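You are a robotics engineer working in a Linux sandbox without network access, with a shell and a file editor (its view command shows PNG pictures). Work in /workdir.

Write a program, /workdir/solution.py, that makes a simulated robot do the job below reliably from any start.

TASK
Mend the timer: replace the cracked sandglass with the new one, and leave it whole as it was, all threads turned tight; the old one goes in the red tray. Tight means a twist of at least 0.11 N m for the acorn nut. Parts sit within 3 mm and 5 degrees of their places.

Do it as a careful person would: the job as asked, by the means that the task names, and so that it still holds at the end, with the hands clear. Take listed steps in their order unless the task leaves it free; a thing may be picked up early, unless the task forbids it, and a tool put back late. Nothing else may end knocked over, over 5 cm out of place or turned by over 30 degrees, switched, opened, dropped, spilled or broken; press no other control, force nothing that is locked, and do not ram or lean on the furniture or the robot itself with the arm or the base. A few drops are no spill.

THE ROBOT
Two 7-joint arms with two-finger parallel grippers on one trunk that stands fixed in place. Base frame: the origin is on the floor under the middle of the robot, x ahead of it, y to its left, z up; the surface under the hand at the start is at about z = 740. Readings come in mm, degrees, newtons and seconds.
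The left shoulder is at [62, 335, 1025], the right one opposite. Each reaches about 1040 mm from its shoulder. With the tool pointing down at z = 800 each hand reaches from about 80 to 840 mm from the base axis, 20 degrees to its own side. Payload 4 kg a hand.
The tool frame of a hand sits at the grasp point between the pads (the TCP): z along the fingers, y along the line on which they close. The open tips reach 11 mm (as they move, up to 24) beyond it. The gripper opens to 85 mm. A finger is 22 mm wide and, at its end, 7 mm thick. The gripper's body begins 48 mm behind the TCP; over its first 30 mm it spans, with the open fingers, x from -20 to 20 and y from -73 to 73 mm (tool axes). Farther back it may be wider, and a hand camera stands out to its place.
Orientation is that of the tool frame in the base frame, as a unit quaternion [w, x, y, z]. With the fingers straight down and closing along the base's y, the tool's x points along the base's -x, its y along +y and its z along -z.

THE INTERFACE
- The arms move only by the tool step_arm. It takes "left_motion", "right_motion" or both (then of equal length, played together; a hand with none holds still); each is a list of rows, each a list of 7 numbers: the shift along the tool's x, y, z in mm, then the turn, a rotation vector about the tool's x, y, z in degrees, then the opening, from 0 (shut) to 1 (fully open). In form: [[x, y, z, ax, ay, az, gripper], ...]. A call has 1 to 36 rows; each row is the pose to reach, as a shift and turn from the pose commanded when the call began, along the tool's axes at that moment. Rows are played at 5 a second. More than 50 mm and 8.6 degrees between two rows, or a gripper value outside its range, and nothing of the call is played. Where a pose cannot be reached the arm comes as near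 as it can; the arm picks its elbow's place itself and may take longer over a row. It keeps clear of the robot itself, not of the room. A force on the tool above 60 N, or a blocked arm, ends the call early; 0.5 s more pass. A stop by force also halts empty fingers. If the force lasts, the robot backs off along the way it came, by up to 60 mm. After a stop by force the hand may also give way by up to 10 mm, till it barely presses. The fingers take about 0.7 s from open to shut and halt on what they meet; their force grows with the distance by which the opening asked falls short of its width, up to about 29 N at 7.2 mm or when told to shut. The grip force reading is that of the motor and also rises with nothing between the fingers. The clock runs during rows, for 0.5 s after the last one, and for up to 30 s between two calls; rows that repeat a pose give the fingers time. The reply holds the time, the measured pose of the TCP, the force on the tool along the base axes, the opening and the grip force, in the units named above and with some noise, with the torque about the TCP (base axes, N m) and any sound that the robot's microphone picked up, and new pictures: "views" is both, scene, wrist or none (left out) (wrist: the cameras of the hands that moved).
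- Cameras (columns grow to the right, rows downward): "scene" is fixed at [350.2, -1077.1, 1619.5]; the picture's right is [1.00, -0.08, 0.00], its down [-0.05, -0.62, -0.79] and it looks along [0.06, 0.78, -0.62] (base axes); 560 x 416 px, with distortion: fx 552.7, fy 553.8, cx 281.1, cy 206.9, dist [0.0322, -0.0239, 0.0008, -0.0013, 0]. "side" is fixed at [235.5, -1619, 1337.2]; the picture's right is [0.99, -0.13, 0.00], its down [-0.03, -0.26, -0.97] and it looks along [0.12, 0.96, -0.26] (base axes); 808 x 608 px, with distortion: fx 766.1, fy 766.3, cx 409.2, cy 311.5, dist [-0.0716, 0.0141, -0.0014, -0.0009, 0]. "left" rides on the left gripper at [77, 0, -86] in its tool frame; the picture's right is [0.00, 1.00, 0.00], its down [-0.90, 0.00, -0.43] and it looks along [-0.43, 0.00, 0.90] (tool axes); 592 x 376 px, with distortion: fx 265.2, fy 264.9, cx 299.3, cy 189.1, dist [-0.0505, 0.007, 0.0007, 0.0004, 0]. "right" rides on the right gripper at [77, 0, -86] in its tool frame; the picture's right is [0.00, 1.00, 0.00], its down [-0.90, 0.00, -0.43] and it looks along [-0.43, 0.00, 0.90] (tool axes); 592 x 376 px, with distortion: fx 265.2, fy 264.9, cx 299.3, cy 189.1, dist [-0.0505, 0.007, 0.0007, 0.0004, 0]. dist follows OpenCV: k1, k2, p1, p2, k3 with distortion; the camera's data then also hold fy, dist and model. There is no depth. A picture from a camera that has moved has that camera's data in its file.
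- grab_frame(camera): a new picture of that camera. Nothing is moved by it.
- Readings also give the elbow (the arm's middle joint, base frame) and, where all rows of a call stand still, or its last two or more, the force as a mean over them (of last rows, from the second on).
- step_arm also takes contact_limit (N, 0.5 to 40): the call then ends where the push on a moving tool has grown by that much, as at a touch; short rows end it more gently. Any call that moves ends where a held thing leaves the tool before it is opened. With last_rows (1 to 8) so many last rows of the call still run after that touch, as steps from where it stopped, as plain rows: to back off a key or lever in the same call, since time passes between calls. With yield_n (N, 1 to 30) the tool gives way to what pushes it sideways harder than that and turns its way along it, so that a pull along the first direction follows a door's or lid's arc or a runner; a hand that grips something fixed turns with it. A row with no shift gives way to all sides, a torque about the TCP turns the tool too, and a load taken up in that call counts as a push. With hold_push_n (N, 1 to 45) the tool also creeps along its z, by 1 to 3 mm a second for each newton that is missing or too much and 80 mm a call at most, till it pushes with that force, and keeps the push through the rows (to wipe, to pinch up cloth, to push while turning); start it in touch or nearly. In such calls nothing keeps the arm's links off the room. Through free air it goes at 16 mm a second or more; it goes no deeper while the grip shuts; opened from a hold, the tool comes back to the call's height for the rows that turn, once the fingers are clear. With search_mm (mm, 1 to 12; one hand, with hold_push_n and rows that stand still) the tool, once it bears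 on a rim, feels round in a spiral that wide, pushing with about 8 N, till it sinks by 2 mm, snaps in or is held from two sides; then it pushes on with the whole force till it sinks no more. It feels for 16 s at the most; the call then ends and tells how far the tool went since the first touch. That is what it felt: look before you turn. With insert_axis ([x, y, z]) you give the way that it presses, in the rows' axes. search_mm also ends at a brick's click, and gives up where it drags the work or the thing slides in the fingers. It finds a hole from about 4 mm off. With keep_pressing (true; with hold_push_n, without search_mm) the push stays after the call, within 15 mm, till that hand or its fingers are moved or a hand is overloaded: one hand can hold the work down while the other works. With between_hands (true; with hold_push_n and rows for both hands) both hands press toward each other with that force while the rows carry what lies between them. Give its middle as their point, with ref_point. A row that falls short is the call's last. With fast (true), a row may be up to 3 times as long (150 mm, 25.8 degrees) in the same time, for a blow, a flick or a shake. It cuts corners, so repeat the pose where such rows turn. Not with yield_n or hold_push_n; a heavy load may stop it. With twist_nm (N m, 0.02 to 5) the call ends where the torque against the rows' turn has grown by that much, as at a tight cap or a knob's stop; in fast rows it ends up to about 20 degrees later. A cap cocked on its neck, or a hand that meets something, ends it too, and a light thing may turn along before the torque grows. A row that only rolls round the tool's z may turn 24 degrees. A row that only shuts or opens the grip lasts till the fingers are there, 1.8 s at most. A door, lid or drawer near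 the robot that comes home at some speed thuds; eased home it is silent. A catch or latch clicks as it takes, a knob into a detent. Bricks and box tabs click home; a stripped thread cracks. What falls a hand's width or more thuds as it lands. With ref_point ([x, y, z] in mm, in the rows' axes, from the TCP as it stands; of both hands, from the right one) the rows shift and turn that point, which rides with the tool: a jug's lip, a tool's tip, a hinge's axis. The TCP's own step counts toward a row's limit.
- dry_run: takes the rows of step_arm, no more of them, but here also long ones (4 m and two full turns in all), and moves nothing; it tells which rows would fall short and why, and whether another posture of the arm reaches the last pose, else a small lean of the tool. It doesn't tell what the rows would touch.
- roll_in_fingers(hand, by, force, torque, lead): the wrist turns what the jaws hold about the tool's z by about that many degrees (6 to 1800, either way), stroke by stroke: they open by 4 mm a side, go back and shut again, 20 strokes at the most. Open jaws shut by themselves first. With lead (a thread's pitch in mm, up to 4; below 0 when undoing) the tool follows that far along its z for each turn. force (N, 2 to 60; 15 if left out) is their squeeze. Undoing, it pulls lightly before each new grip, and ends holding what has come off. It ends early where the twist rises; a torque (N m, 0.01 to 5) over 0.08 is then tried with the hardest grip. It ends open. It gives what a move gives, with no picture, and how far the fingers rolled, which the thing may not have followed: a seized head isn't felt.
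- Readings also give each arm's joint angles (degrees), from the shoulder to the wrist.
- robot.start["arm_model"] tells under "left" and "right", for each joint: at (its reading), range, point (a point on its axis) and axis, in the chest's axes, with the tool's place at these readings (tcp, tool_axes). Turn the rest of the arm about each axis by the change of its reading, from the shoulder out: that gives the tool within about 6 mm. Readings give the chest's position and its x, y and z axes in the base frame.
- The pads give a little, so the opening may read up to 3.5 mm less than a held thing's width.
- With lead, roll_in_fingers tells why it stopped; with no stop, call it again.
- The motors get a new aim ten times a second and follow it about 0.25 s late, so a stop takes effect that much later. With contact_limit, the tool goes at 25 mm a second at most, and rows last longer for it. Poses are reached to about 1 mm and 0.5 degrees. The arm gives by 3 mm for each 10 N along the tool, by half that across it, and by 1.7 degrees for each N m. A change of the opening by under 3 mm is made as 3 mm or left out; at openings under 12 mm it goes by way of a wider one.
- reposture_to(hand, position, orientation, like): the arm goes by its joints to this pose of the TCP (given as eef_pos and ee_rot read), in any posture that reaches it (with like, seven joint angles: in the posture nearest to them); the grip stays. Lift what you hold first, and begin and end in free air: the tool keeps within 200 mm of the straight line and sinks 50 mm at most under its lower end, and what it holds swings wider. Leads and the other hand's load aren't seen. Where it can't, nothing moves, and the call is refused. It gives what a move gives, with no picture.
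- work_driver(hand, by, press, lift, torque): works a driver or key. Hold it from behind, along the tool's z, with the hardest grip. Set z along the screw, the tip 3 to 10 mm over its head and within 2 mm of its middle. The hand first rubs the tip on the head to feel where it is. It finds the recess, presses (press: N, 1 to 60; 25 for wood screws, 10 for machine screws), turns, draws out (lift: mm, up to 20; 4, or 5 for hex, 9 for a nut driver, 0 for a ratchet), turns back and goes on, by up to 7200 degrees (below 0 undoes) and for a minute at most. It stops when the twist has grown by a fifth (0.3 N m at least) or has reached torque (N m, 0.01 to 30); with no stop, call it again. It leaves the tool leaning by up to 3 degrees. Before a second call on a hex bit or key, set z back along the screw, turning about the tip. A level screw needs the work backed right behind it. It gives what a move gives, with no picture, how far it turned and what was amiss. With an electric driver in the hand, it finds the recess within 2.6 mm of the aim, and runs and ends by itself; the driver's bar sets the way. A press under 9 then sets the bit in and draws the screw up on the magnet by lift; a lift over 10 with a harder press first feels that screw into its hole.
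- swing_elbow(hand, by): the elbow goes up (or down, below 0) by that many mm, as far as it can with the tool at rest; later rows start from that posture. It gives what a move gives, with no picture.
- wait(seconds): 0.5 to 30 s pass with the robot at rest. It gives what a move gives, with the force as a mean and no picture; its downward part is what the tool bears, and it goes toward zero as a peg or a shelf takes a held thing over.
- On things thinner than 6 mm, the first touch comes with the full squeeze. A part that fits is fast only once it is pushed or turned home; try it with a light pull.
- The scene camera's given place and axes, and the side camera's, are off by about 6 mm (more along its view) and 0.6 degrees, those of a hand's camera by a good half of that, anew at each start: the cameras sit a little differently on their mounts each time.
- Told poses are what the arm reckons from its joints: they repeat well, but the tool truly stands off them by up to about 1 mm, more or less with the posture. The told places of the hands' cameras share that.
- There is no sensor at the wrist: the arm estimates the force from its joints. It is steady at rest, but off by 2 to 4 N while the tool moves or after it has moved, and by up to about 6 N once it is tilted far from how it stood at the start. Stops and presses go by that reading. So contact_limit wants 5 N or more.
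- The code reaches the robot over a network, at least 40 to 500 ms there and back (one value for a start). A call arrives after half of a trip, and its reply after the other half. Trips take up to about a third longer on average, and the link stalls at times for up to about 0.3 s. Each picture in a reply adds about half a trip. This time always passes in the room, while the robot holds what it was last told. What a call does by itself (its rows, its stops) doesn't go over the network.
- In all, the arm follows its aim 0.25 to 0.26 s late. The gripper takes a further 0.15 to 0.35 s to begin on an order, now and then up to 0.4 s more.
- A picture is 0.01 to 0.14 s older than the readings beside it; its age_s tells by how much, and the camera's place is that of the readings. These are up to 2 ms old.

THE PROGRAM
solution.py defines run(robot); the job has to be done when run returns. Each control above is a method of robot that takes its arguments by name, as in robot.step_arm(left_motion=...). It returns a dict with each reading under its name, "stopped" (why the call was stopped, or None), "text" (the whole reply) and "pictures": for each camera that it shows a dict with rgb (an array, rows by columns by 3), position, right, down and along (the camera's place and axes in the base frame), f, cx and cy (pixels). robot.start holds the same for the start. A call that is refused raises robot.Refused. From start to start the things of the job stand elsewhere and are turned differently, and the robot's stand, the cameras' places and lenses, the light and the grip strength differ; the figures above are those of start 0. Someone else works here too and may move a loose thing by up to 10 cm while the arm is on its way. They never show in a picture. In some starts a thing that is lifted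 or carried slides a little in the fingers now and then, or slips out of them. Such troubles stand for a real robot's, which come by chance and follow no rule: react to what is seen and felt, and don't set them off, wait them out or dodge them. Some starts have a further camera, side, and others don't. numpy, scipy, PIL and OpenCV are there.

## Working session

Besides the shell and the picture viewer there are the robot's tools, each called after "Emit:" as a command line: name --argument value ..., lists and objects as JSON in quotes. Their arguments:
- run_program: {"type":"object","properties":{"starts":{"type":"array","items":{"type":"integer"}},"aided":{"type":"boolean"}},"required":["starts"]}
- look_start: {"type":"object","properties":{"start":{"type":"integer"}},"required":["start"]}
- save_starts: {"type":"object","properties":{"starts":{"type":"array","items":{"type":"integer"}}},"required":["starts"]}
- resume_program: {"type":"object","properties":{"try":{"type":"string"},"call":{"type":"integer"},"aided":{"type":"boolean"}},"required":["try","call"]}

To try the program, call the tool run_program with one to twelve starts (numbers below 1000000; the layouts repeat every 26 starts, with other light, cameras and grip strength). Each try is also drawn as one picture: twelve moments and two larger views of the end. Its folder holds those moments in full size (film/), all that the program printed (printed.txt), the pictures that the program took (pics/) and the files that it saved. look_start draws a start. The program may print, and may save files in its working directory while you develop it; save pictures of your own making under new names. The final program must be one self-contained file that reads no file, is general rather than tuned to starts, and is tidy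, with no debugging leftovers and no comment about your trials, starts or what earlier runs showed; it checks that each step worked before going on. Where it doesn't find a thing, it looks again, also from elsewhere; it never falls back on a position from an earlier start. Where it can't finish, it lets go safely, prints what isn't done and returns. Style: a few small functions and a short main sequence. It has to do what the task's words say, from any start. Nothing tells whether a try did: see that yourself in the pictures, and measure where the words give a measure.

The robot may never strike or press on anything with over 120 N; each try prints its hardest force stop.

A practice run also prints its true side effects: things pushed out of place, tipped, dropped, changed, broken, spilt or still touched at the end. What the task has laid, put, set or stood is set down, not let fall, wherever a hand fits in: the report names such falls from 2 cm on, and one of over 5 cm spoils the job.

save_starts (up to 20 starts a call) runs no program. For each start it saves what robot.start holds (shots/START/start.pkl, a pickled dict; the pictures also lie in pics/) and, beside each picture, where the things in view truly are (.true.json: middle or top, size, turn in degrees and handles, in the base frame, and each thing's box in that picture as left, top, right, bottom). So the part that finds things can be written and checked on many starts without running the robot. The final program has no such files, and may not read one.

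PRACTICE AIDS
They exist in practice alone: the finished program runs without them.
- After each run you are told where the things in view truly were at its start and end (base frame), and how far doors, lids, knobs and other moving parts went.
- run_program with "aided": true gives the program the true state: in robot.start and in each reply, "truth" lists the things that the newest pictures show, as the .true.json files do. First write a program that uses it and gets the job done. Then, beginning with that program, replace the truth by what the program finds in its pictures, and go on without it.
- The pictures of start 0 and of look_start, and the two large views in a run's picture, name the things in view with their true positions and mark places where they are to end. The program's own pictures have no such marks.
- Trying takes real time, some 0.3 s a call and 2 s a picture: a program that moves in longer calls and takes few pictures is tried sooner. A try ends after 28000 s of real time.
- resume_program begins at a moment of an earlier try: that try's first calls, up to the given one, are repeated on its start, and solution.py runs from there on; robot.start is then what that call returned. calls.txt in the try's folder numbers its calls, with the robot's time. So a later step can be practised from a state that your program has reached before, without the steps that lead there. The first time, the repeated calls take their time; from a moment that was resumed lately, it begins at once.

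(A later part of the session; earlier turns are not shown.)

View /tmp/m.png

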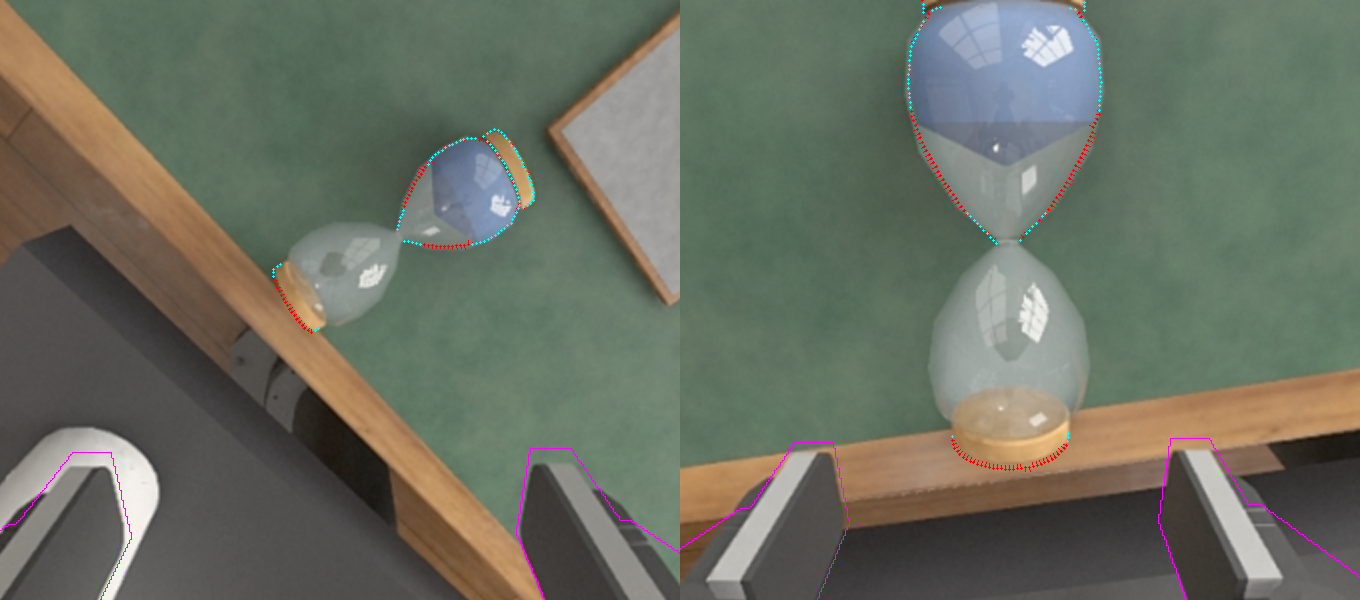

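```bash
cd /workdir; ls dev runs | head -80; sed -n 1,330p dev/main.py
```

```text
dev:
aid.py
base.py
build.sh
crop.py
e1.py
e2.py
e3.py
e4.py
e5.py
geo.py
main.py
main_v1.py
main_v2.py
main_v3.py
main_v4.py
main_v5.py
mont.py
nuts.py
plans.py
shape.py
t_a.py
t_b.py
t_blob.py
t_c.py
t_cal.py
t_find.py
t_glass.py
t_hue.py
t_nut.py
t_nut2.py
t_nut3.py
t_off.py
t_park.py
t_ring.py
t_room.py
t_tim.py
t_tray.py
t_tray2.py
t_tray3.py
t_tray4.py
tail.py
vis.py
vt.py

runs:
003_start1
004_start1
005_start1
006_start1
006_start15
006_start2
006_start6
007_start0
007_start12
007_start14
007_start20
007_start3
007_start9
008_start0
008_start13
008_start16
008_start21
008_start24
008_start3
008_start4
008_start9
009_start16
009_start18
009_start21
009_start24
009_start3
009_start4
009_start9
010_start12
010_start18
010_start21
010_start3
010_start4
010_start9
"""Mend the sand timer with the left hand, guided by its wrist camera.

Lengths are in mm and angles in degrees. A pose is [x, y, z, roll, pitch, yaw] in the base frame.
"""
from contextlib import suppress

import cv2
import numpy as np
from scipy.spatial.transform import Rotation

TABLE = 740.0
SHOULDER = np.array([60.0, 330.0])
REACH = 635.0    # farthest from the shoulder that the timer can stand to be worked on
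CLEAR = 965.0    # height at which the hand passes over the timer
SLANT = 30.0     # lean of the hand on a thing that lies or is hard to get at
STROKE = 288.0   # one turn of the wrist on a nut
THREAD = 6.0     # how far a nut rises till it is free; the pitch is 1 mm
TORQUE = 0.16    # N m, to which the nuts are tightened
LOOKOUTS = [(400, -110, 0), (470, 110, 90), (490, 380, 90)]
GOOD, DISTINCT, SURE = 0.3, 0.55, 0.75  # matches: seen, told from other things in one picture, beyond doubt
CELL = 4
GRID = np.dstack(np.meshgrid(np.arange(200, 740, CELL), np.arange(-420, 700, CELL))).astype(float)
FELT = np.array([0.76, 1.0, 0.79])
COLOURS = {'wood': (22, 16, 0.12), 'brass': (46, 18, 0.35), 'cork': (36, 12, 0.3),  # hue, spread, saturation
           'red': (0, 12, 0.4), 'blue': (222, 25, 0.15), 'felt': (135, 45, 0.1)}


class Trouble(Exception):
    """A step did not work."""


class Missing(Trouble):
    """A thing is not in the picture."""


# Geometry

def unit(angle):
    return np.stack([np.cos(np.radians(angle)), np.sin(np.radians(angle))], -1)


def heading(vector):
    return np.degrees(np.arctan2(vector[1], vector[0]))


def bearing(point):
    """Direction from the shoulder. The wrist turns from about 25 to 335 degrees beyond it."""
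    return heading(point[:2] - SHOULDER)


def wrap(angle, low=-180, period=360):
    return (angle - low) % period + low


def distance(a, b):
    return np.linalg.norm(a[..., :2] - b[:2], axis=-1)


def within_reach(point, spare=0):
    return SHOULDER + min(distance(point, SHOULDER), REACH + spare) * unit(bearing(point))


def turn_of(pose):
    return Rotation.from_euler('xyz', pose[3:], degrees=True)


def place(pose, points):
    return turn_of(pose).apply(points) + pose[:3]


def pointing_down(yaw_and_lean):
    return Rotation.from_euler('ZY', np.multiply(yaw_and_lean, [1, -1]) + [0, 180], degrees=True)


# The things. A shape is a list of convex parts, each a material (None for clear glass) and its corner points.

def lathe(stuff, rings, at=(0, 0, 0), sides=60):
    circle = unit(np.arange(sides) * 360 / sides)
    return stuff, np.vstack([np.c_[r * circle, np.full(sides, z)] for r, z in rings]) + at


def on_post(k, z):
    return np.r_[50 * unit(90 + 120 * k), z]


class Thing:
    """A loose thing: how it looks, how it is gripped, and where it was last seen."""
    rest = TABLE               # height of its origin when it is on the table
    grasp = width = 0          # where on its axis it is gripped, and how wide it is there
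    side_grasp = None          # the point at which it is gripped when it lies, if it can lie
    period = 0                 # the turn after which it looks the same, unless it is round
    cue = 0                    # where on its axis its colour shows
    play = (2, 2, 3, 2, 2, 2)  # how far it may shift in the fingers
    seat = home = None         # its point in the whole timer, and its present one while it is on the timer
    pose = None

    def shape(self):
        return self.parts

    def corners(self):
        return place(self.pose, np.vstack([points for _, points in self.shape()]))

    def axis(self):
        return turn_of(self.pose).apply([0, 0, 1])

    def lies(self):
        return self.axis()[2] < 0.7

    def settle(self, floor=0):
        """Note that it has come to rest."""
        roll, yaw = (90, heading(self.axis()) + 90) if self.lies() else (0, self.pose[5])
        self.pose = np.r_[self.pose[:2], self.rest + floor, roll, 0, yaw]

    def grasp_point(self, yaw=0, lean=0):
        """On a low thing, a leaning hand stands back so that its fingertips meet it."""
        point = place(self.pose, self.side_grasp if self.lies() else [0, 0, self.grasp])
        return point + (self.width < 30) * lean / SLANT * np.r_[-(12 if self.lies() else 5) * unit(yaw), 2.5]

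    def cue_height(self):
        return self.rest + 5

    def slack(self, pose):
        """How far each number of its pose may be off when it is at rest."""
        return np.array([4, 4, 0, 0, 0, 5 if pose[3] or self.period else 0])

    def guesses(self, spot, floor):
        """The poses that it may have if its colour shows at a spot."""
        yaw, half = 0 if self.pose is None else self.pose[5], self.period / 2
        for turn in np.arange(-half, half + 1, 10):
            yield np.r_[spot, self.rest + floor, 0, 0, yaw + turn]
        for turn in range(0, 360, 15) if self.side_grasp else ():
            yield np.r_[spot - self.cue * unit(turn - 90), self.rest + floor, 90, 0, turn]


class Nut(Thing):
    name, colour, radius = 'acorn nut', 'brass', 10.5
    rest, grasp, width, side_grasp = TABLE + 10.5, 15, 20.6, (0, 15, 0)
    play = (0, 0, 3, 0, 0, 0)  # it is too small to show more than its sliding down
    parts = [lathe('brass', [(10.5, -10.5), (10.5, 2.5)]),
             lathe('brass', [(9.25 * c, 2.5 + 9 * s) for c, s in unit(np.arange(0, 90, 12))])]

    def __init__(self, post):
        self.seat = self.home = on_post(post, 168.5)

    def rise(self):
        return self.home[2] - self.seat[2]


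class Plate(Thing):
    name, colour, radius = 'top plate', 'wood', 64
    rest, grasp, width, period = TABLE + 4, 38, 27.5, 120
    seat = home = np.array([0, 0, 148.0])
    parts = [lathe('wood', [(62.5, 0), (64, 1.5), (64, 8.5), (62.5, 10)], sides=120),
             lathe(None, [(14, 10), (14, 33), (10, 37)]),
             *(lathe('hole', [(3.4, 10.1)], on_post(k, 0)) for k in range(3))]


class Glass(Thing):
    radius, rest, grasp, width, side_grasp = 24, TABLE + 25.5, 92, 51, (0, 3, 78)
    play = (2, 2, 3, 2, 2, 0)
    seat = np.array([0, 0, 44.0])

    def __init__(self, name, sand=None, home=None):
        bulb = [(20, -19), (24.5, -12), (25.75, -4), (25.6, 4), (22.4, 12), (18.2, 20), (13, 28), (3, 39)]
        self.name, self.home = name, home
        self.colour, self.cue = (sand, 0) if sand else ('cork', -22)
        self.parts = [lathe('cork', [(20, -26), (20, -19.3)]), lathe(sand, [(r - 0.75, z) for r, z in bulb]),
                      lathe(None, [(r, 78 - z) for r, z in bulb]), lathe('cork', [(20, 97.3), (20, 104)])]

    def slack(self, pose):
        """It may stand on its board."""
        return super().slack(pose) + [0, 0, 0.3 if pose[3] else 4, 0, 0, 0]


class Tray(Thing):
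    name, colour, radius, period = 'tray', 'red', 90, 180
    parts = [('red', np.array([(x, y, z) for x in range(-90, 91, 10) for y in range(-60, 61, 10) for z in (0, 30)
                               if abs(x) == 90 or abs(y) == 60], float))]


class Timer(Thing):
    """The frame, with the parts that are on it."""
    name, colour, radius = 'timer', 'wood', 64
    grasp, width, period = 186, 27.5, 120
    parts = [lathe('wood', [(65.9, 0), (65.9, 8), (63, 18)], sides=120)]

    def __init__(self, plate, nuts, glasses):
        self.plate, self.nuts, self.glasses = plate, nuts, glasses

    def shape(self):
        if self.plate.home is None:
            pieces = [(4.3, 24, 70), (4.3, 70, 110), (4.3, 110, 144), (7, 144, 149), (3, 149, 165)]
            mounted = [(None, points + glass.home) for glass in self.glasses if glass.home is not None
                       for _, points in glass.parts]
        else:
            pieces = [(3, 158, 165)]
            mounted = [(stuff, points + part.home) for part in (self.plate, *self.nuts) if part.home is not None
                       for stuff, points in part.parts if stuff != 'hole']
        posts = [lathe('brass', [(r, low), (r, high)], on_post(k, 0)) for r, low, high in pieces for k in range(3)]
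        return self.parts + posts + mounted

    def cue_height(self):
        return TABLE + (14 if self.plate.home is None else 156)

    def slack(self, pose):
        return np.array([4, 4, 0.4 if self.plate.home is None else 1, 0, 0, 5])

    def pose_at(self, point):
        return np.r_[place(self.pose, point), self.pose[3:]]


# Seeing

class View:
    """A picture of the wrist camera, with the pixels that the gripper hides."""
    mount = doubt = np.zeros(6)  # how the camera truly sits, against what the robot tells, and how unsure that is
    gain = np.ones(3)

    def __init__(self, picture, tcp, turn, opening):
        self.picture = picture
        self.rgb = (picture['rgb'] * View.gain).astype(np.float32)
        self.hidden = np.zeros(self.rgb.shape[:2], np.uint8)
        tip, y = 24 - 13 * (opening / 85) ** 2.5, opening / 2
        for link in ([(11, y, y + 8, tip), (11, y, y + 8, tip - 38)],
                     [(7, y, y + 13, tip - 17), (14, y, y + 16, tip - 42)],
                     [(14, y - 2, y + 16, tip - 42), (18, y / 2, 55, tip - 75)]):
            corners = np.array([(s * x, w, z) for x, *ys, z in link for w in ys for s in (1, -1)])
            for side in (1, -1):
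                self.hide(tcp + turn.apply(corners * [1, side, 1]))

    def hide(self, points):
        cv2.fillConvexPoly(self.hidden, cv2.convexHull(self.project(points).astype(np.int32)), 1)

    def shows(self, colour):
        hue, spread, saturation = COLOURS[colour]
        hsv = cv2.cvtColor(self.rgb, cv2.COLOR_RGB2HSV)
        return np.float32((abs(wrap(hsv[..., 0] - hue)) < spread) & (hsv[..., 1] > saturation))

    def project(self, points, mount=None):
        pic, mount = self.picture, View.mount if mount is None else mount
        told = (points - pic['position']) @ np.array([pic['right'], pic['down'], pic['along']]).T
        true = (told - mount[:3]) @ Rotation.from_rotvec(mount[3:], degrees=True).as_matrix()
        x, y = np.clip(np.moveaxis(true[..., :2] / np.maximum(true[..., 2:], 1), -1, 0), -2, 2)
        k1, k2, p1, p2, k3 = pic['dist']
        r2 = np.minimum(x * x + y * y, 2.5)
        scale = 1 + k1 * r2 + k2 * r2 ** 2 + k3 * r2 ** 3
        return np.stack([pic['f'] * (x * scale + 2 * p1 * x * y + p2 * (r2 + 2 * x * x)) + pic['cx'],
                         pic['fy'] * (y * scale + 2 * p2 * x * y + p1 * (r2 + 2 * y * y)) + pic['cy']], -1)


def white_balance(rgb):
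    pixels = rgb.reshape(-1, 3) + 1.0
    green = (2 * pixels[:, 1] - pixels[:, 0] - pixels[:, 2]) / (pixels.sum(1) + 60)
    felt = np.median(pixels[green > np.quantile(green, 0.8)], axis=0)
    return FELT * felt[1] / felt


def sample(image, uv, outside=0, how=cv2.INTER_LINEAR):
    return cv2.remap(image, uv.astype(np.float32), None, how, borderValue=outside)


def outline(view, parts, pose, mount):
    """Points on the visible outline of a shape, with their pixels, outward normals and materials."""
    parts = sorted(parts, key=lambda part: place(pose, part[1])[:, 2].max() + 9 * (part[0] == 'hole'))
    label, rows = np.zeros_like(view.hidden), []
    for number, (_, points) in enumerate(parts, 1):
        uv = view.project(place(pose, points), mount).astype(np.float32)
        hull = cv2.convexHull(uv, returnPoints=False)[:, 0]
        cv2.fillConvexPoly(label, (uv[hull] * 16).astype(np.int32), number, shift=4)
        loop = np.c_[points, uv][np.r_[hull, hull[0]]]
        way = np.r_[0, np.cumsum(np.hypot(*np.diff(loop[:, 3:], axis=0).T))]
        stops = np.linspace(0, way[-1], int(np.clip(way[-1] / 2, 12, 150)), endpoint=False)
        loop = np.stack([np.interp(stops, way, column) for column in loop.T], 1)
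        along = np.roll(loop[:, 3:], -1, 0) - np.roll(loop[:, 3:], 1, 0)
        rows.append(np.c_[loop, unit(heading(along.T) - 90), np.full(len(loop), number)])
    label[view.hidden > 0] = 255
    points, uv, normal, number = np.split(np.vstack(rows), [3, 5, 7], axis=1)
    across = sample(label, uv[:, None] + normal[:, None] * [[-2], [0], [2], [3.5]], 255, cv2.INTER_NEAREST)
    stuffs = np.array([''] + [stuff or '' for stuff, _ in parts] + [''] * 255)
    stuff = stuffs[number[:, 0].astype(int)]
    keep = (across.max(1) <= number[:, 0]) & (stuffs[across[:, 2]] != stuff) & (stuff != '')
    return points[keep], uv[keep], normal[keep], stuff[keep]


def nearest_edges(view, uv, normal, stuff, span):
    """The pixel and strength of the best colour edge across each outline point. Only a hole has felt inside."""
    steps = np.arange(-span - 1, span + 1.1, 0.5)
    line = uv[:, None] + steps[:, None] * normal[:, None]
    rgb = sum(sample(view.rgb, line + k * normal[:, None, ::-1] * [1, -1]) for k in (-1, 0, 1)) / 3
    colour = rgb @ [[-1, 0, 0.12], [1, 1, 0.12], [0, -1, 0.12]] / (rgb.mean((1, 2), keepdims=True) + 20)
    green = colour[..., :2].min(2)
    backward = (green[:, :-4] > np.maximum(green[:, 4:], 0.05)) & (stuff != 'hole')[:, None]
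    change, steps = np.linalg.norm(colour[:, 4:] - colour[:, :-4], axis=2) * ~backward, steps[2:-2]
    best = np.clip((change * np.exp(-0.5 * (steps / span) ** 2)).argmax(1), 2, len(steps) - 3)
    before, peak, after = (change[np.arange(len(uv)), best + k] for k in (-2, 0, 2))
    sharp = (peak > before) & (peak > after)
    offset = steps[best] + np.where(sharp, 0.5 * (after - before) / (2 * peak - before - after + 1e-9), 0)
    return uv + offset[:, None] * normal, np.minimum(sharp * peak / 0.15, 1)


def fit(views, parts, pose, slack, spans=(10, 6, 3, 3), calibrate=False, strict=True, fewest=5):
    """Move a shape's outline onto the edges in the views. Gives the pose and how well it matches, 0 to 1.

    A strict match is that of the worst material, of those with at least the fewest points in view.
    """
    first, scale, x = np.r_[pose, View.mount], np.r_[slack, View.doubt], np.zeros(12)
    for span in spans:
        lines = [(view, *outline(view, parts, *np.split(first + scale * x, 2))) for view in views]
        lines = [(view, points, normal, stuff, *nearest_edges(view, uv, normal, stuff, span))
                 for view, points, uv, normal, stuff in lines if len(uv)]
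        if sum(len(line[1]) for line in lines) < 15:
            return pose, 0.0
        stuff, strength = (np.concatenate([line[k] for line in lines]) for k in (3, 5))

        def misses(x):
            trial, mount = np.split(first + scale * x, 2)
            return np.concatenate([((view.project(place(trial, points), mount) - edge) * normal).sum(1)
                                   for view, points, normal, _, edge, _ in lines])

        miss = misses(x)
        slope = np.stack([100 * (misses(x + e / 100) - miss) if e @ scale else 0 * miss for e in np.eye(12)], 1)
        for _ in range(4):
            weighted = slope.T * strength / (1 + (5 * miss / span) ** 2)
            x = x - np.linalg.solve(weighted @ slope + 2 * np.eye(12), weighted @ miss + 2 * x)
            miss = misses(x)
    pose, mount = np.split(first + scale * x, 2)
    if calibrate:
        View.mount = mount
    hit = strength * (abs(miss) < 1.2)
    groups = [hit[stuff == s] for s, _ in parts if s] if strict else [hit]
```

```bash
cd /workdir; sed -n 330,680p dev/main.py
```

```text
    groups = [hit[stuff == s] for s, _ in parts if s] if strict else [hit]
    return pose, min(group.sum() / (len(group) + 2) for group in groups if len(group) >= fewest)


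def locate(views, thing, pose, slack, fewest=5):
    """Fit a thing. A nut's few edges tell little, so it also has to show its colour inside them and not outside."""
    pose, match = fit(views, thing.shape(), pose, slack, fewest=fewest)
    if isinstance(thing, Nut) and match:
        outlines = [(view, *outline(view, thing.shape(), pose, View.mount)) for view in views]
        inside, outside = np.vstack([sample(view.shows(thing.colour), uv[:, None] + normal[:, None] * [[-2.5], [2.5]])
                                     for view, _, uv, normal, _ in outlines if len(uv)]).T
        match *= np.mean(inside * (1 - outside))
    return pose, match


def colour_map(views, colour, z):
    """For each cell of the grid at that height, the share of the views that show it in that colour."""
    votes, seen = 0, 0
    for view in views:
        free = np.float32(view.hidden == 0)
        uv = view.project(np.dstack([GRID, np.full(GRID.shape[:2], z)]))
        votes, seen = votes + sample(free * view.shows(colour), uv), seen + sample(free, uv)
    return votes / np.maximum(seen, 1)


def depth_in(area):
    return CELL * cv2.distanceTransform(np.uint8(area), cv2.DIST_L2, 5)


def from_table_edge(felt):
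    table, cells = np.zeros_like(felt), cv2.findNonZero(cv2.medianBlur(np.uint8(felt > 0.4), 5))
    if cells is not None:
        cv2.fillConvexPoly(table, cv2.convexHull(cells), 1)
    return depth_in(table)


def patches(views, thing, floor, area):
    """Places in an area, or else on the table, that show the thing's colour and no felt under it; the best first."""
    share, felt = colour_map(views, thing.colour, thing.cue_height() + floor), colour_map(views, 'felt', TABLE + floor)
    if area is None:
        area = (from_table_edge(felt) > 8) & (distance(GRID, SHOULDER) < 860)
    size = thing.radius / CELL
    score = cv2.GaussianBlur(share, (0, 0), 0.6 * size) - cv2.GaussianBlur(share, (0, 0), 1.2 * size)
    score *= (1 - cv2.GaussianBlur(felt, (0, 0), 0.5 * size)) * area
    for _ in range(6):
        if score.max() > 0.03:
            spot = GRID.reshape(-1, 2)[score.argmax()]
            score[distance(GRID, spot) < thing.radius] = 0
            yield spot


def find(views, thing, least=GOOD, floor=0, area=None):
    """Try the thing's shape on the patches of its colour. Notes the best pose, and tells whether there is one."""
    found = False
    for spot in patches(views, thing, floor, area):
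        fits = [fit(views, thing.shape(), guess, 2 * thing.slack(guess), (12, 8, 4))
                for guess in thing.guesses(spot, floor)]
        pose = max(fits, key=lambda result: result[1])[0]
        pose, match = locate(views, thing, pose, thing.slack(pose), fewest=0)
        if match > least:
            thing.pose, least, found = pose, match, True
        if match > SURE:
            break
    return found


# Moving

class Hand:
    """The left hand and its load. Its yaw is the way its camera faces; a lean below 0 lifts the camera."""

    def __init__(self, robot):
        self.robot, self.asked, self.load, self.lost = robot, 85.0, None, None
        self.read(robot.start)

    def read(self, reply):
        self.pos, self.width = np.array(reply['left_eef_pos'], float), float(reply['left_opening'])
        self.turn = Rotation.from_quat(np.roll(reply['left_ee_rot'], -1))
        _, y, z = self.turn.as_matrix().T
        self.yaw = wrap(heading(y) - 90, bearing(self.pos) - reply['left_joint angles'][6])
        self.lean = heading([-z[2], z[:2] @ unit(self.yaw)])
        if self.load:
            angles = (self.turn * self.load_turn).as_euler('xyz', degrees=True)
            self.load.pose = np.r_[self.pos + self.turn.apply(self.load_offset), angles]
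        return reply['stopped']

    def play(self, rows, **limits):
        rows = [[*map(float, row), self.asked / 85] for row in rows]
        stopped = self.read(self.robot.step_arm(left_motion=rows, **limits))
        if self.load and (self.width < self.load.width / 2 or 'left the tool' in (stopped or '')):
            self.lost, self.load = self.load, None
            raise Trouble(f'the {self.lost.name} slipped out of the fingers')
        if stopped and not limits:
            raise Trouble(stopped)
        return stopped

    def go(self, xy=None, z=None, yaw=None, lean=None, step=35, **limits):
        """Move in a straight line. Tells whether a touch ended the move."""
        askew = (pointing_down([self.yaw, self.lean]).inv() * self.turn).as_rotvec(degrees=True)
        start = np.r_[self.pos, self.yaw, self.lean, askew]
        end = np.r_[start[:2] if xy is None else xy[:2],
                    [old if new is None else new for old, new in zip(start[2:], (z, yaw, lean))], 0, 0, 0]
        length, turn, twist = map(np.linalg.norm, np.split(end - start, [3, 5]))
        way = [*np.linspace(start, end, int(max(length / step, (turn + twist) / 7.5)) + 2)[1:], end]
        for leg in np.array_split(way, int(np.ceil(len(way) / 36))):
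            back = self.turn.inv()
            turns = back * pointing_down(leg[:, 3:5]) * Rotation.from_rotvec(leg[:, 5:], degrees=True)
            if self.play(np.c_[back.apply(leg[:, :3] - self.pos), turns.as_rotvec(degrees=True)], **limits):
                return True
        return False

    def rise(self):
        """Go up till the hand and its load clear the timer."""
        level = max(CLEAR, self.pos[2] + 918 - self.load.corners()[:, 2].min()) if self.load else CLEAR
        if self.pos[2] < level - 3:
            self.go(z=level, step=20)
        return level

    def travel(self, xy, yaw, lean=None):
        level = self.rise()
        self.go(xy, level, yaw, lean, step=20 if self.load else 35)

    def straighten(self):
        """Go up, and bring the arm back to its plain posture by way of a place near the shoulder."""
        self.rise()
        self.go(SHOULDER + 315 * unit(-30), 1100, 150, 0)
        with suppress(self.robot.Refused):
            self.read(self.robot.reposture_to(
                hand='left', position=[*map(float, SHOULDER + 465 * unit(-30)), 1100], like=[30, 25, 0, 70, 0, 85, 0],
                orientation=np.roll(pointing_down([150, 0]).as_quat(), 1).tolist()))

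    def bring(self, goal, above=0, **how):
        """Bring the load, upright or level as it is, to a pose or some way above it."""
        axis = self.load.axis()
        tilt = [axis[2], axis[:2] @ unit(self.yaw)]
        lean = self.lean + (wrap(heading(tilt), -45, 90) if np.hypot(*tilt) > 0.5 else 0)
        yaw = self.yaw + (wrap(goal[5] - self.load.pose[5], -60, 120) if self.load.period and len(goal) > 3 else 0)
        tcp = goal[:3] + [0, 0, above] - pointing_down([yaw, lean]).apply(self.load_offset)
        return self.go(tcp, tcp[2], yaw, lean, **how)

    def jaws(self, opening):
        self.asked = min(opening, 85)
        self.play([[0] * 6])

    def roll(self, angle, lead=0):
        """Turn about the fingers' axis, clockwise from above, sinking by lead for each turn."""
        angles = np.linspace(0, angle, int(np.ceil(abs(angle) / 24)) + 1)
        self.play([[0, 0, lead * a / 360, 0, 0, a] for a in angles])

    def grip(self, width):
        self.jaws(0)
        if abs(self.width - width) > 3.5:
            raise Trouble('the fingers did not close on the part')

    def hold(self, thing):
        """Note how the thing sits in the fingers."""
        back = self.turn.inv()
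        self.load, thing.home = thing, None
        self.load_offset, self.load_turn = back.apply(thing.pose[:3] - self.pos), back * turn_of(thing.pose)

    def draw_out(self, by):
        """Lift the load off the timer. One that is caught is left there."""
        low = self.pos[2]
        if self.go(z=low + by, step=2, contact_limit=6):
            self.go(z=low)
            self.lost, self.load = self.load, None
            raise Trouble(f'the {self.lost.name} does not come off')

    def release(self):
        self.load = None
        self.jaws(self.width + 18)
        self.rise()

    def look(self, play=None):
        """Take a picture, check in it how the load sits, and mask the load."""
        view = View(self.robot.grab_frame(camera='left')['pictures']['left'], self.pos, self.turn, self.width)
        if self.load:
            play = self.load.play if play is None else play
            pose, match = fit([view], self.load.shape(), self.load.pose, play, strict=False)
            if match > GOOD:
                self.load.pose = pose
                self.hold(self.load)
            for _, points in self.load.shape():
                view.hide(place(self.load.pose, points))
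        return view


def park_right_hand(robot):
    turn = Rotation.from_quat(np.roll(robot.start['right_ee_rot'], -1))
    shift = turn.inv().apply(np.array([330, -480, 1130]) - robot.start['right_eef_pos'])
    count = int(np.linalg.norm(shift) / 35) + 1
    robot.step_arm(right_motion=[[*map(float, shift * (k + 1) / count), 0, 0, 0, 1] for k in range(count)])


# Handling things

def facing(offset, period=120):
    """A choice of the hand's yaw: at an offset to a thing's own, and near the middle of the wrist's range."""
    return lambda thing: wrap(thing.pose[5] + offset, bearing(thing.pose) + 180 - period / 2, period)


def wrist_at(angle):
    return lambda thing: bearing(thing.pose) + angle


def toward(other):
    """The camera faces another thing as far as the wrist allows, so that this is not in its way."""
    def yaw(thing):
        way = bearing(thing.pose)
        return way + np.clip(wrap(heading(other.pose - thing.pose) - way, 0), 60, 300)
    return yaw


class Bench:
    """The things on the table, and the ways to find, take and place them."""

    def __init__(self, robot):
        self.hand, self.views, self.surveys = Hand(robot), [], 0
        self.plate, self.tray, self.nuts = Plate(), Tray(), [Nut(post) for post in range(3)]
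        self.old, self.new = Glass('old sandglass', home=Glass.seat), Glass('new sandglass', sand='blue')
        self.timer = Timer(self.plate, self.nuts, [self.old, self.new])
        self.origin = np.zeros(6)  # the pose in which the timer is to be left

    def others(self, thing):
        """What else is known to stand on the table."""
        things = [self.timer, self.tray, self.plate, self.old, self.new, *self.nuts]
        return [t for t in things if t not in (thing, self.hand.load) and t.home is None and t.pose is not None]

    def survey(self):
        """Look the table over, each time from somewhat different places."""
        self.hand.rise()
        aside = 50 * unit(135 * self.surveys) * bool(self.surveys)
        self.views, self.surveys = [], self.surveys + 1
        for x, y, yaw in LOOKOUTS:
            self.hand.go(np.array([x, y]) + aside, 1130, yaw, 0)
            self.views.append(self.hand.look())

    def search(self, thing, views, least=GOOD):
        """Look for a thing in pictures, but not where they show other things."""
        for other in self.others(thing):
            for view in views if other is not self.tray else ():
                view.hide(other.corners())
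        before, found = thing.pose, find(views, thing, least)
        if thing is self.timer and before is not None and distance(thing.pose, before) > 30:
            self.origin = self.origin + thing.pose - before  # someone wants it there
        return found

    def seek(self, thing):
        self.survey()
        if not self.search(thing, self.views):
            self.hand.lost = thing if thing in self.nuts else None
            raise Trouble(f'the {thing.name} is nowhere to be seen')

    def spot(self, thing, firm=False):
        """Find a thing in a new picture, where it was or else anywhere."""
        if thing.home is not None:
            view = self.spot(self.timer)
            thing.pose = self.timer.pose_at(thing.home)
            return view
        view, before = self.hand.look(), thing.pose
        pose, match = locate([view], thing, before, thing.slack(before) * (0.03 if firm else 1))
        if match > GOOD:
            thing.pose = pose
        if match < DISTINCT and not firm:
            if not self.search(thing, [view], max(match + 0.1, DISTINCT)) and match <= GOOD:
                raise Missing(f'the {thing.name} is not where it was')
        return view

    def gauge(self, part, view):
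        """Measure how high a part sits on the timer. Tells whether it is there at all."""
        guess = self.timer.pose_at(part.home)
        pose, match = fit([view], part.shape(), guess, [0, 0, 3, 0, 0, 0])
        if match < GOOD or abs(pose[2] - guess[2]) > 9:
            return False
        if abs(pose[2] - guess[2]) > 1.3:
            part.home = part.home + (pose - guess)[:3]
        part.pose = self.timer.pose_at(part.home)
        return True

    def trace(self, thing):
        """See whether a thing that got lost has landed on the timer. If not, it is to be looked for on the table."""
        hand, timer = self.hand, self.timer
        thing.settle()
        if thing is timer or distance(thing.pose, timer.pose) > 120:
            return
        hand.go(timer.pose, 1040, wrist_at(180 + 50 * (self.surveys % 3 - 1))(timer), 0)
        view = hand.look()
        for height in 0, 6, 17:
            thing.home = thing.seat + [0, 0, height]
            if self.gauge(thing, view):
                return
        thing.home = None
        if thing in self.nuts:
            for nut in self.nuts:
                if nut.home is not None:
                    nut.pose = timer.pose_at(nut.home)
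                    view.hide(nut.corners())
            find([view], thing, floor=158, area=distance(GRID, timer.pose) < timer.radius)

    def visit(self, thing, yaw, lean=None, aside=0):
        """Go over or beside a thing, till it is seen where it was expected. yaw is a function of the thing."""
        for _ in range(4):
            if thing.home is not None:
                thing.pose = self.timer.pose_at(thing.home)
            expected, side = thing.grasp_point(), unit(yaw(thing) + 90)
            stand = expected[:2] + aside * side * (-1 if side @ unit(bearing(expected)) > 0 else 1)
            stand = stand if lean else within_reach(stand, spare=50)
            self.hand.travel(stand, yaw(thing), lean)
            try:
                self.spot(thing)
            except Missing:
                self.seek(thing if thing.home is None else self.timer)
            if distance(thing.grasp_point(), expected) < 12 and distance(self.hand.pos, stand) < 30:
                return
        raise Trouble(f'the hand does not get to the {thing.name}')

    def room(self, thing, yaw, lean):
        """How far the hand, taken as a few balls, keeps from other things and from the ends of the arm's range."""
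        half, point, turn = thing.width / 2, thing.grasp_point(yaw, lean), pointing_down([yaw, lean])
        wrist = distance(point + turn.apply([0, 0, -290]), SHOULDER)
        gaps = [wrist - 150, REACH + 45 - wrist, (140 - abs(yaw - bearing(thing.pose) - 180)) / 4]
        for *ball, size in [(0, half + 10, 10, 13), (0, -half - 10, 10, 13), (0, half + 25, -50, 25),
                            (0, -half - 25, -50, 25), (77, 0, -86, 30), (0, 0, -110, 45), (0, 0, -190, 50)]:
            centre = point + turn.apply(ball)
            points = np.vstack([t.corners() for t in self.others(thing) + [thing] * (ball[2] < -50)])
            gaps.append(distance(points[points[:, 2] > centre[2] - size], centre).min(initial=999) - size)
        return min(gaps)

    def take(self, thing, yaw, lean):
        """Come down on a thing that has just been seen, grip it and lift it. Tells how much too high the grip is."""
        hand, before, point = self.hand, thing.pose, thing.grasp_point(yaw(thing), lean)
        hand.asked = thing.width + 20
        hand.travel(point, yaw(thing), lean)
        if hand.pos[2] > point[2] + 70:
            if hand.go(z=point[2] + (75 if thing.lies() and not lean else 50), contact_limit=10):
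                raise Trouble(f'something is in the way to the {thing.name}')
            self.spot(thing)
        point = thing.grasp_point(hand.yaw, lean)
        if distance(point, hand.pos) > 15 or abs(wrap(thing.pose - before))[3:].max() > 20:
            raise Trouble(f'the {thing.name} has moved')
        hand.go(point, yaw=wrap(yaw(thing), hand.yaw - 30, 60))
        hand.go(point, point[2], step=5, contact_limit=10)
        too_high = hand.pos[2] - point[2]
        hand.grip(thing.width)
        hand.hold(thing)
        hand.look([2, 2, 0, 0, 0, 0] if thing in self.nuts else None)
        hand.go(z=hand.pos[2] + 22, step=2.5)
        return too_high

    def set_up(self, thing):
        """Move a thing into the open. If it lies, stand it up, or else lay it so that this can be done next."""
```

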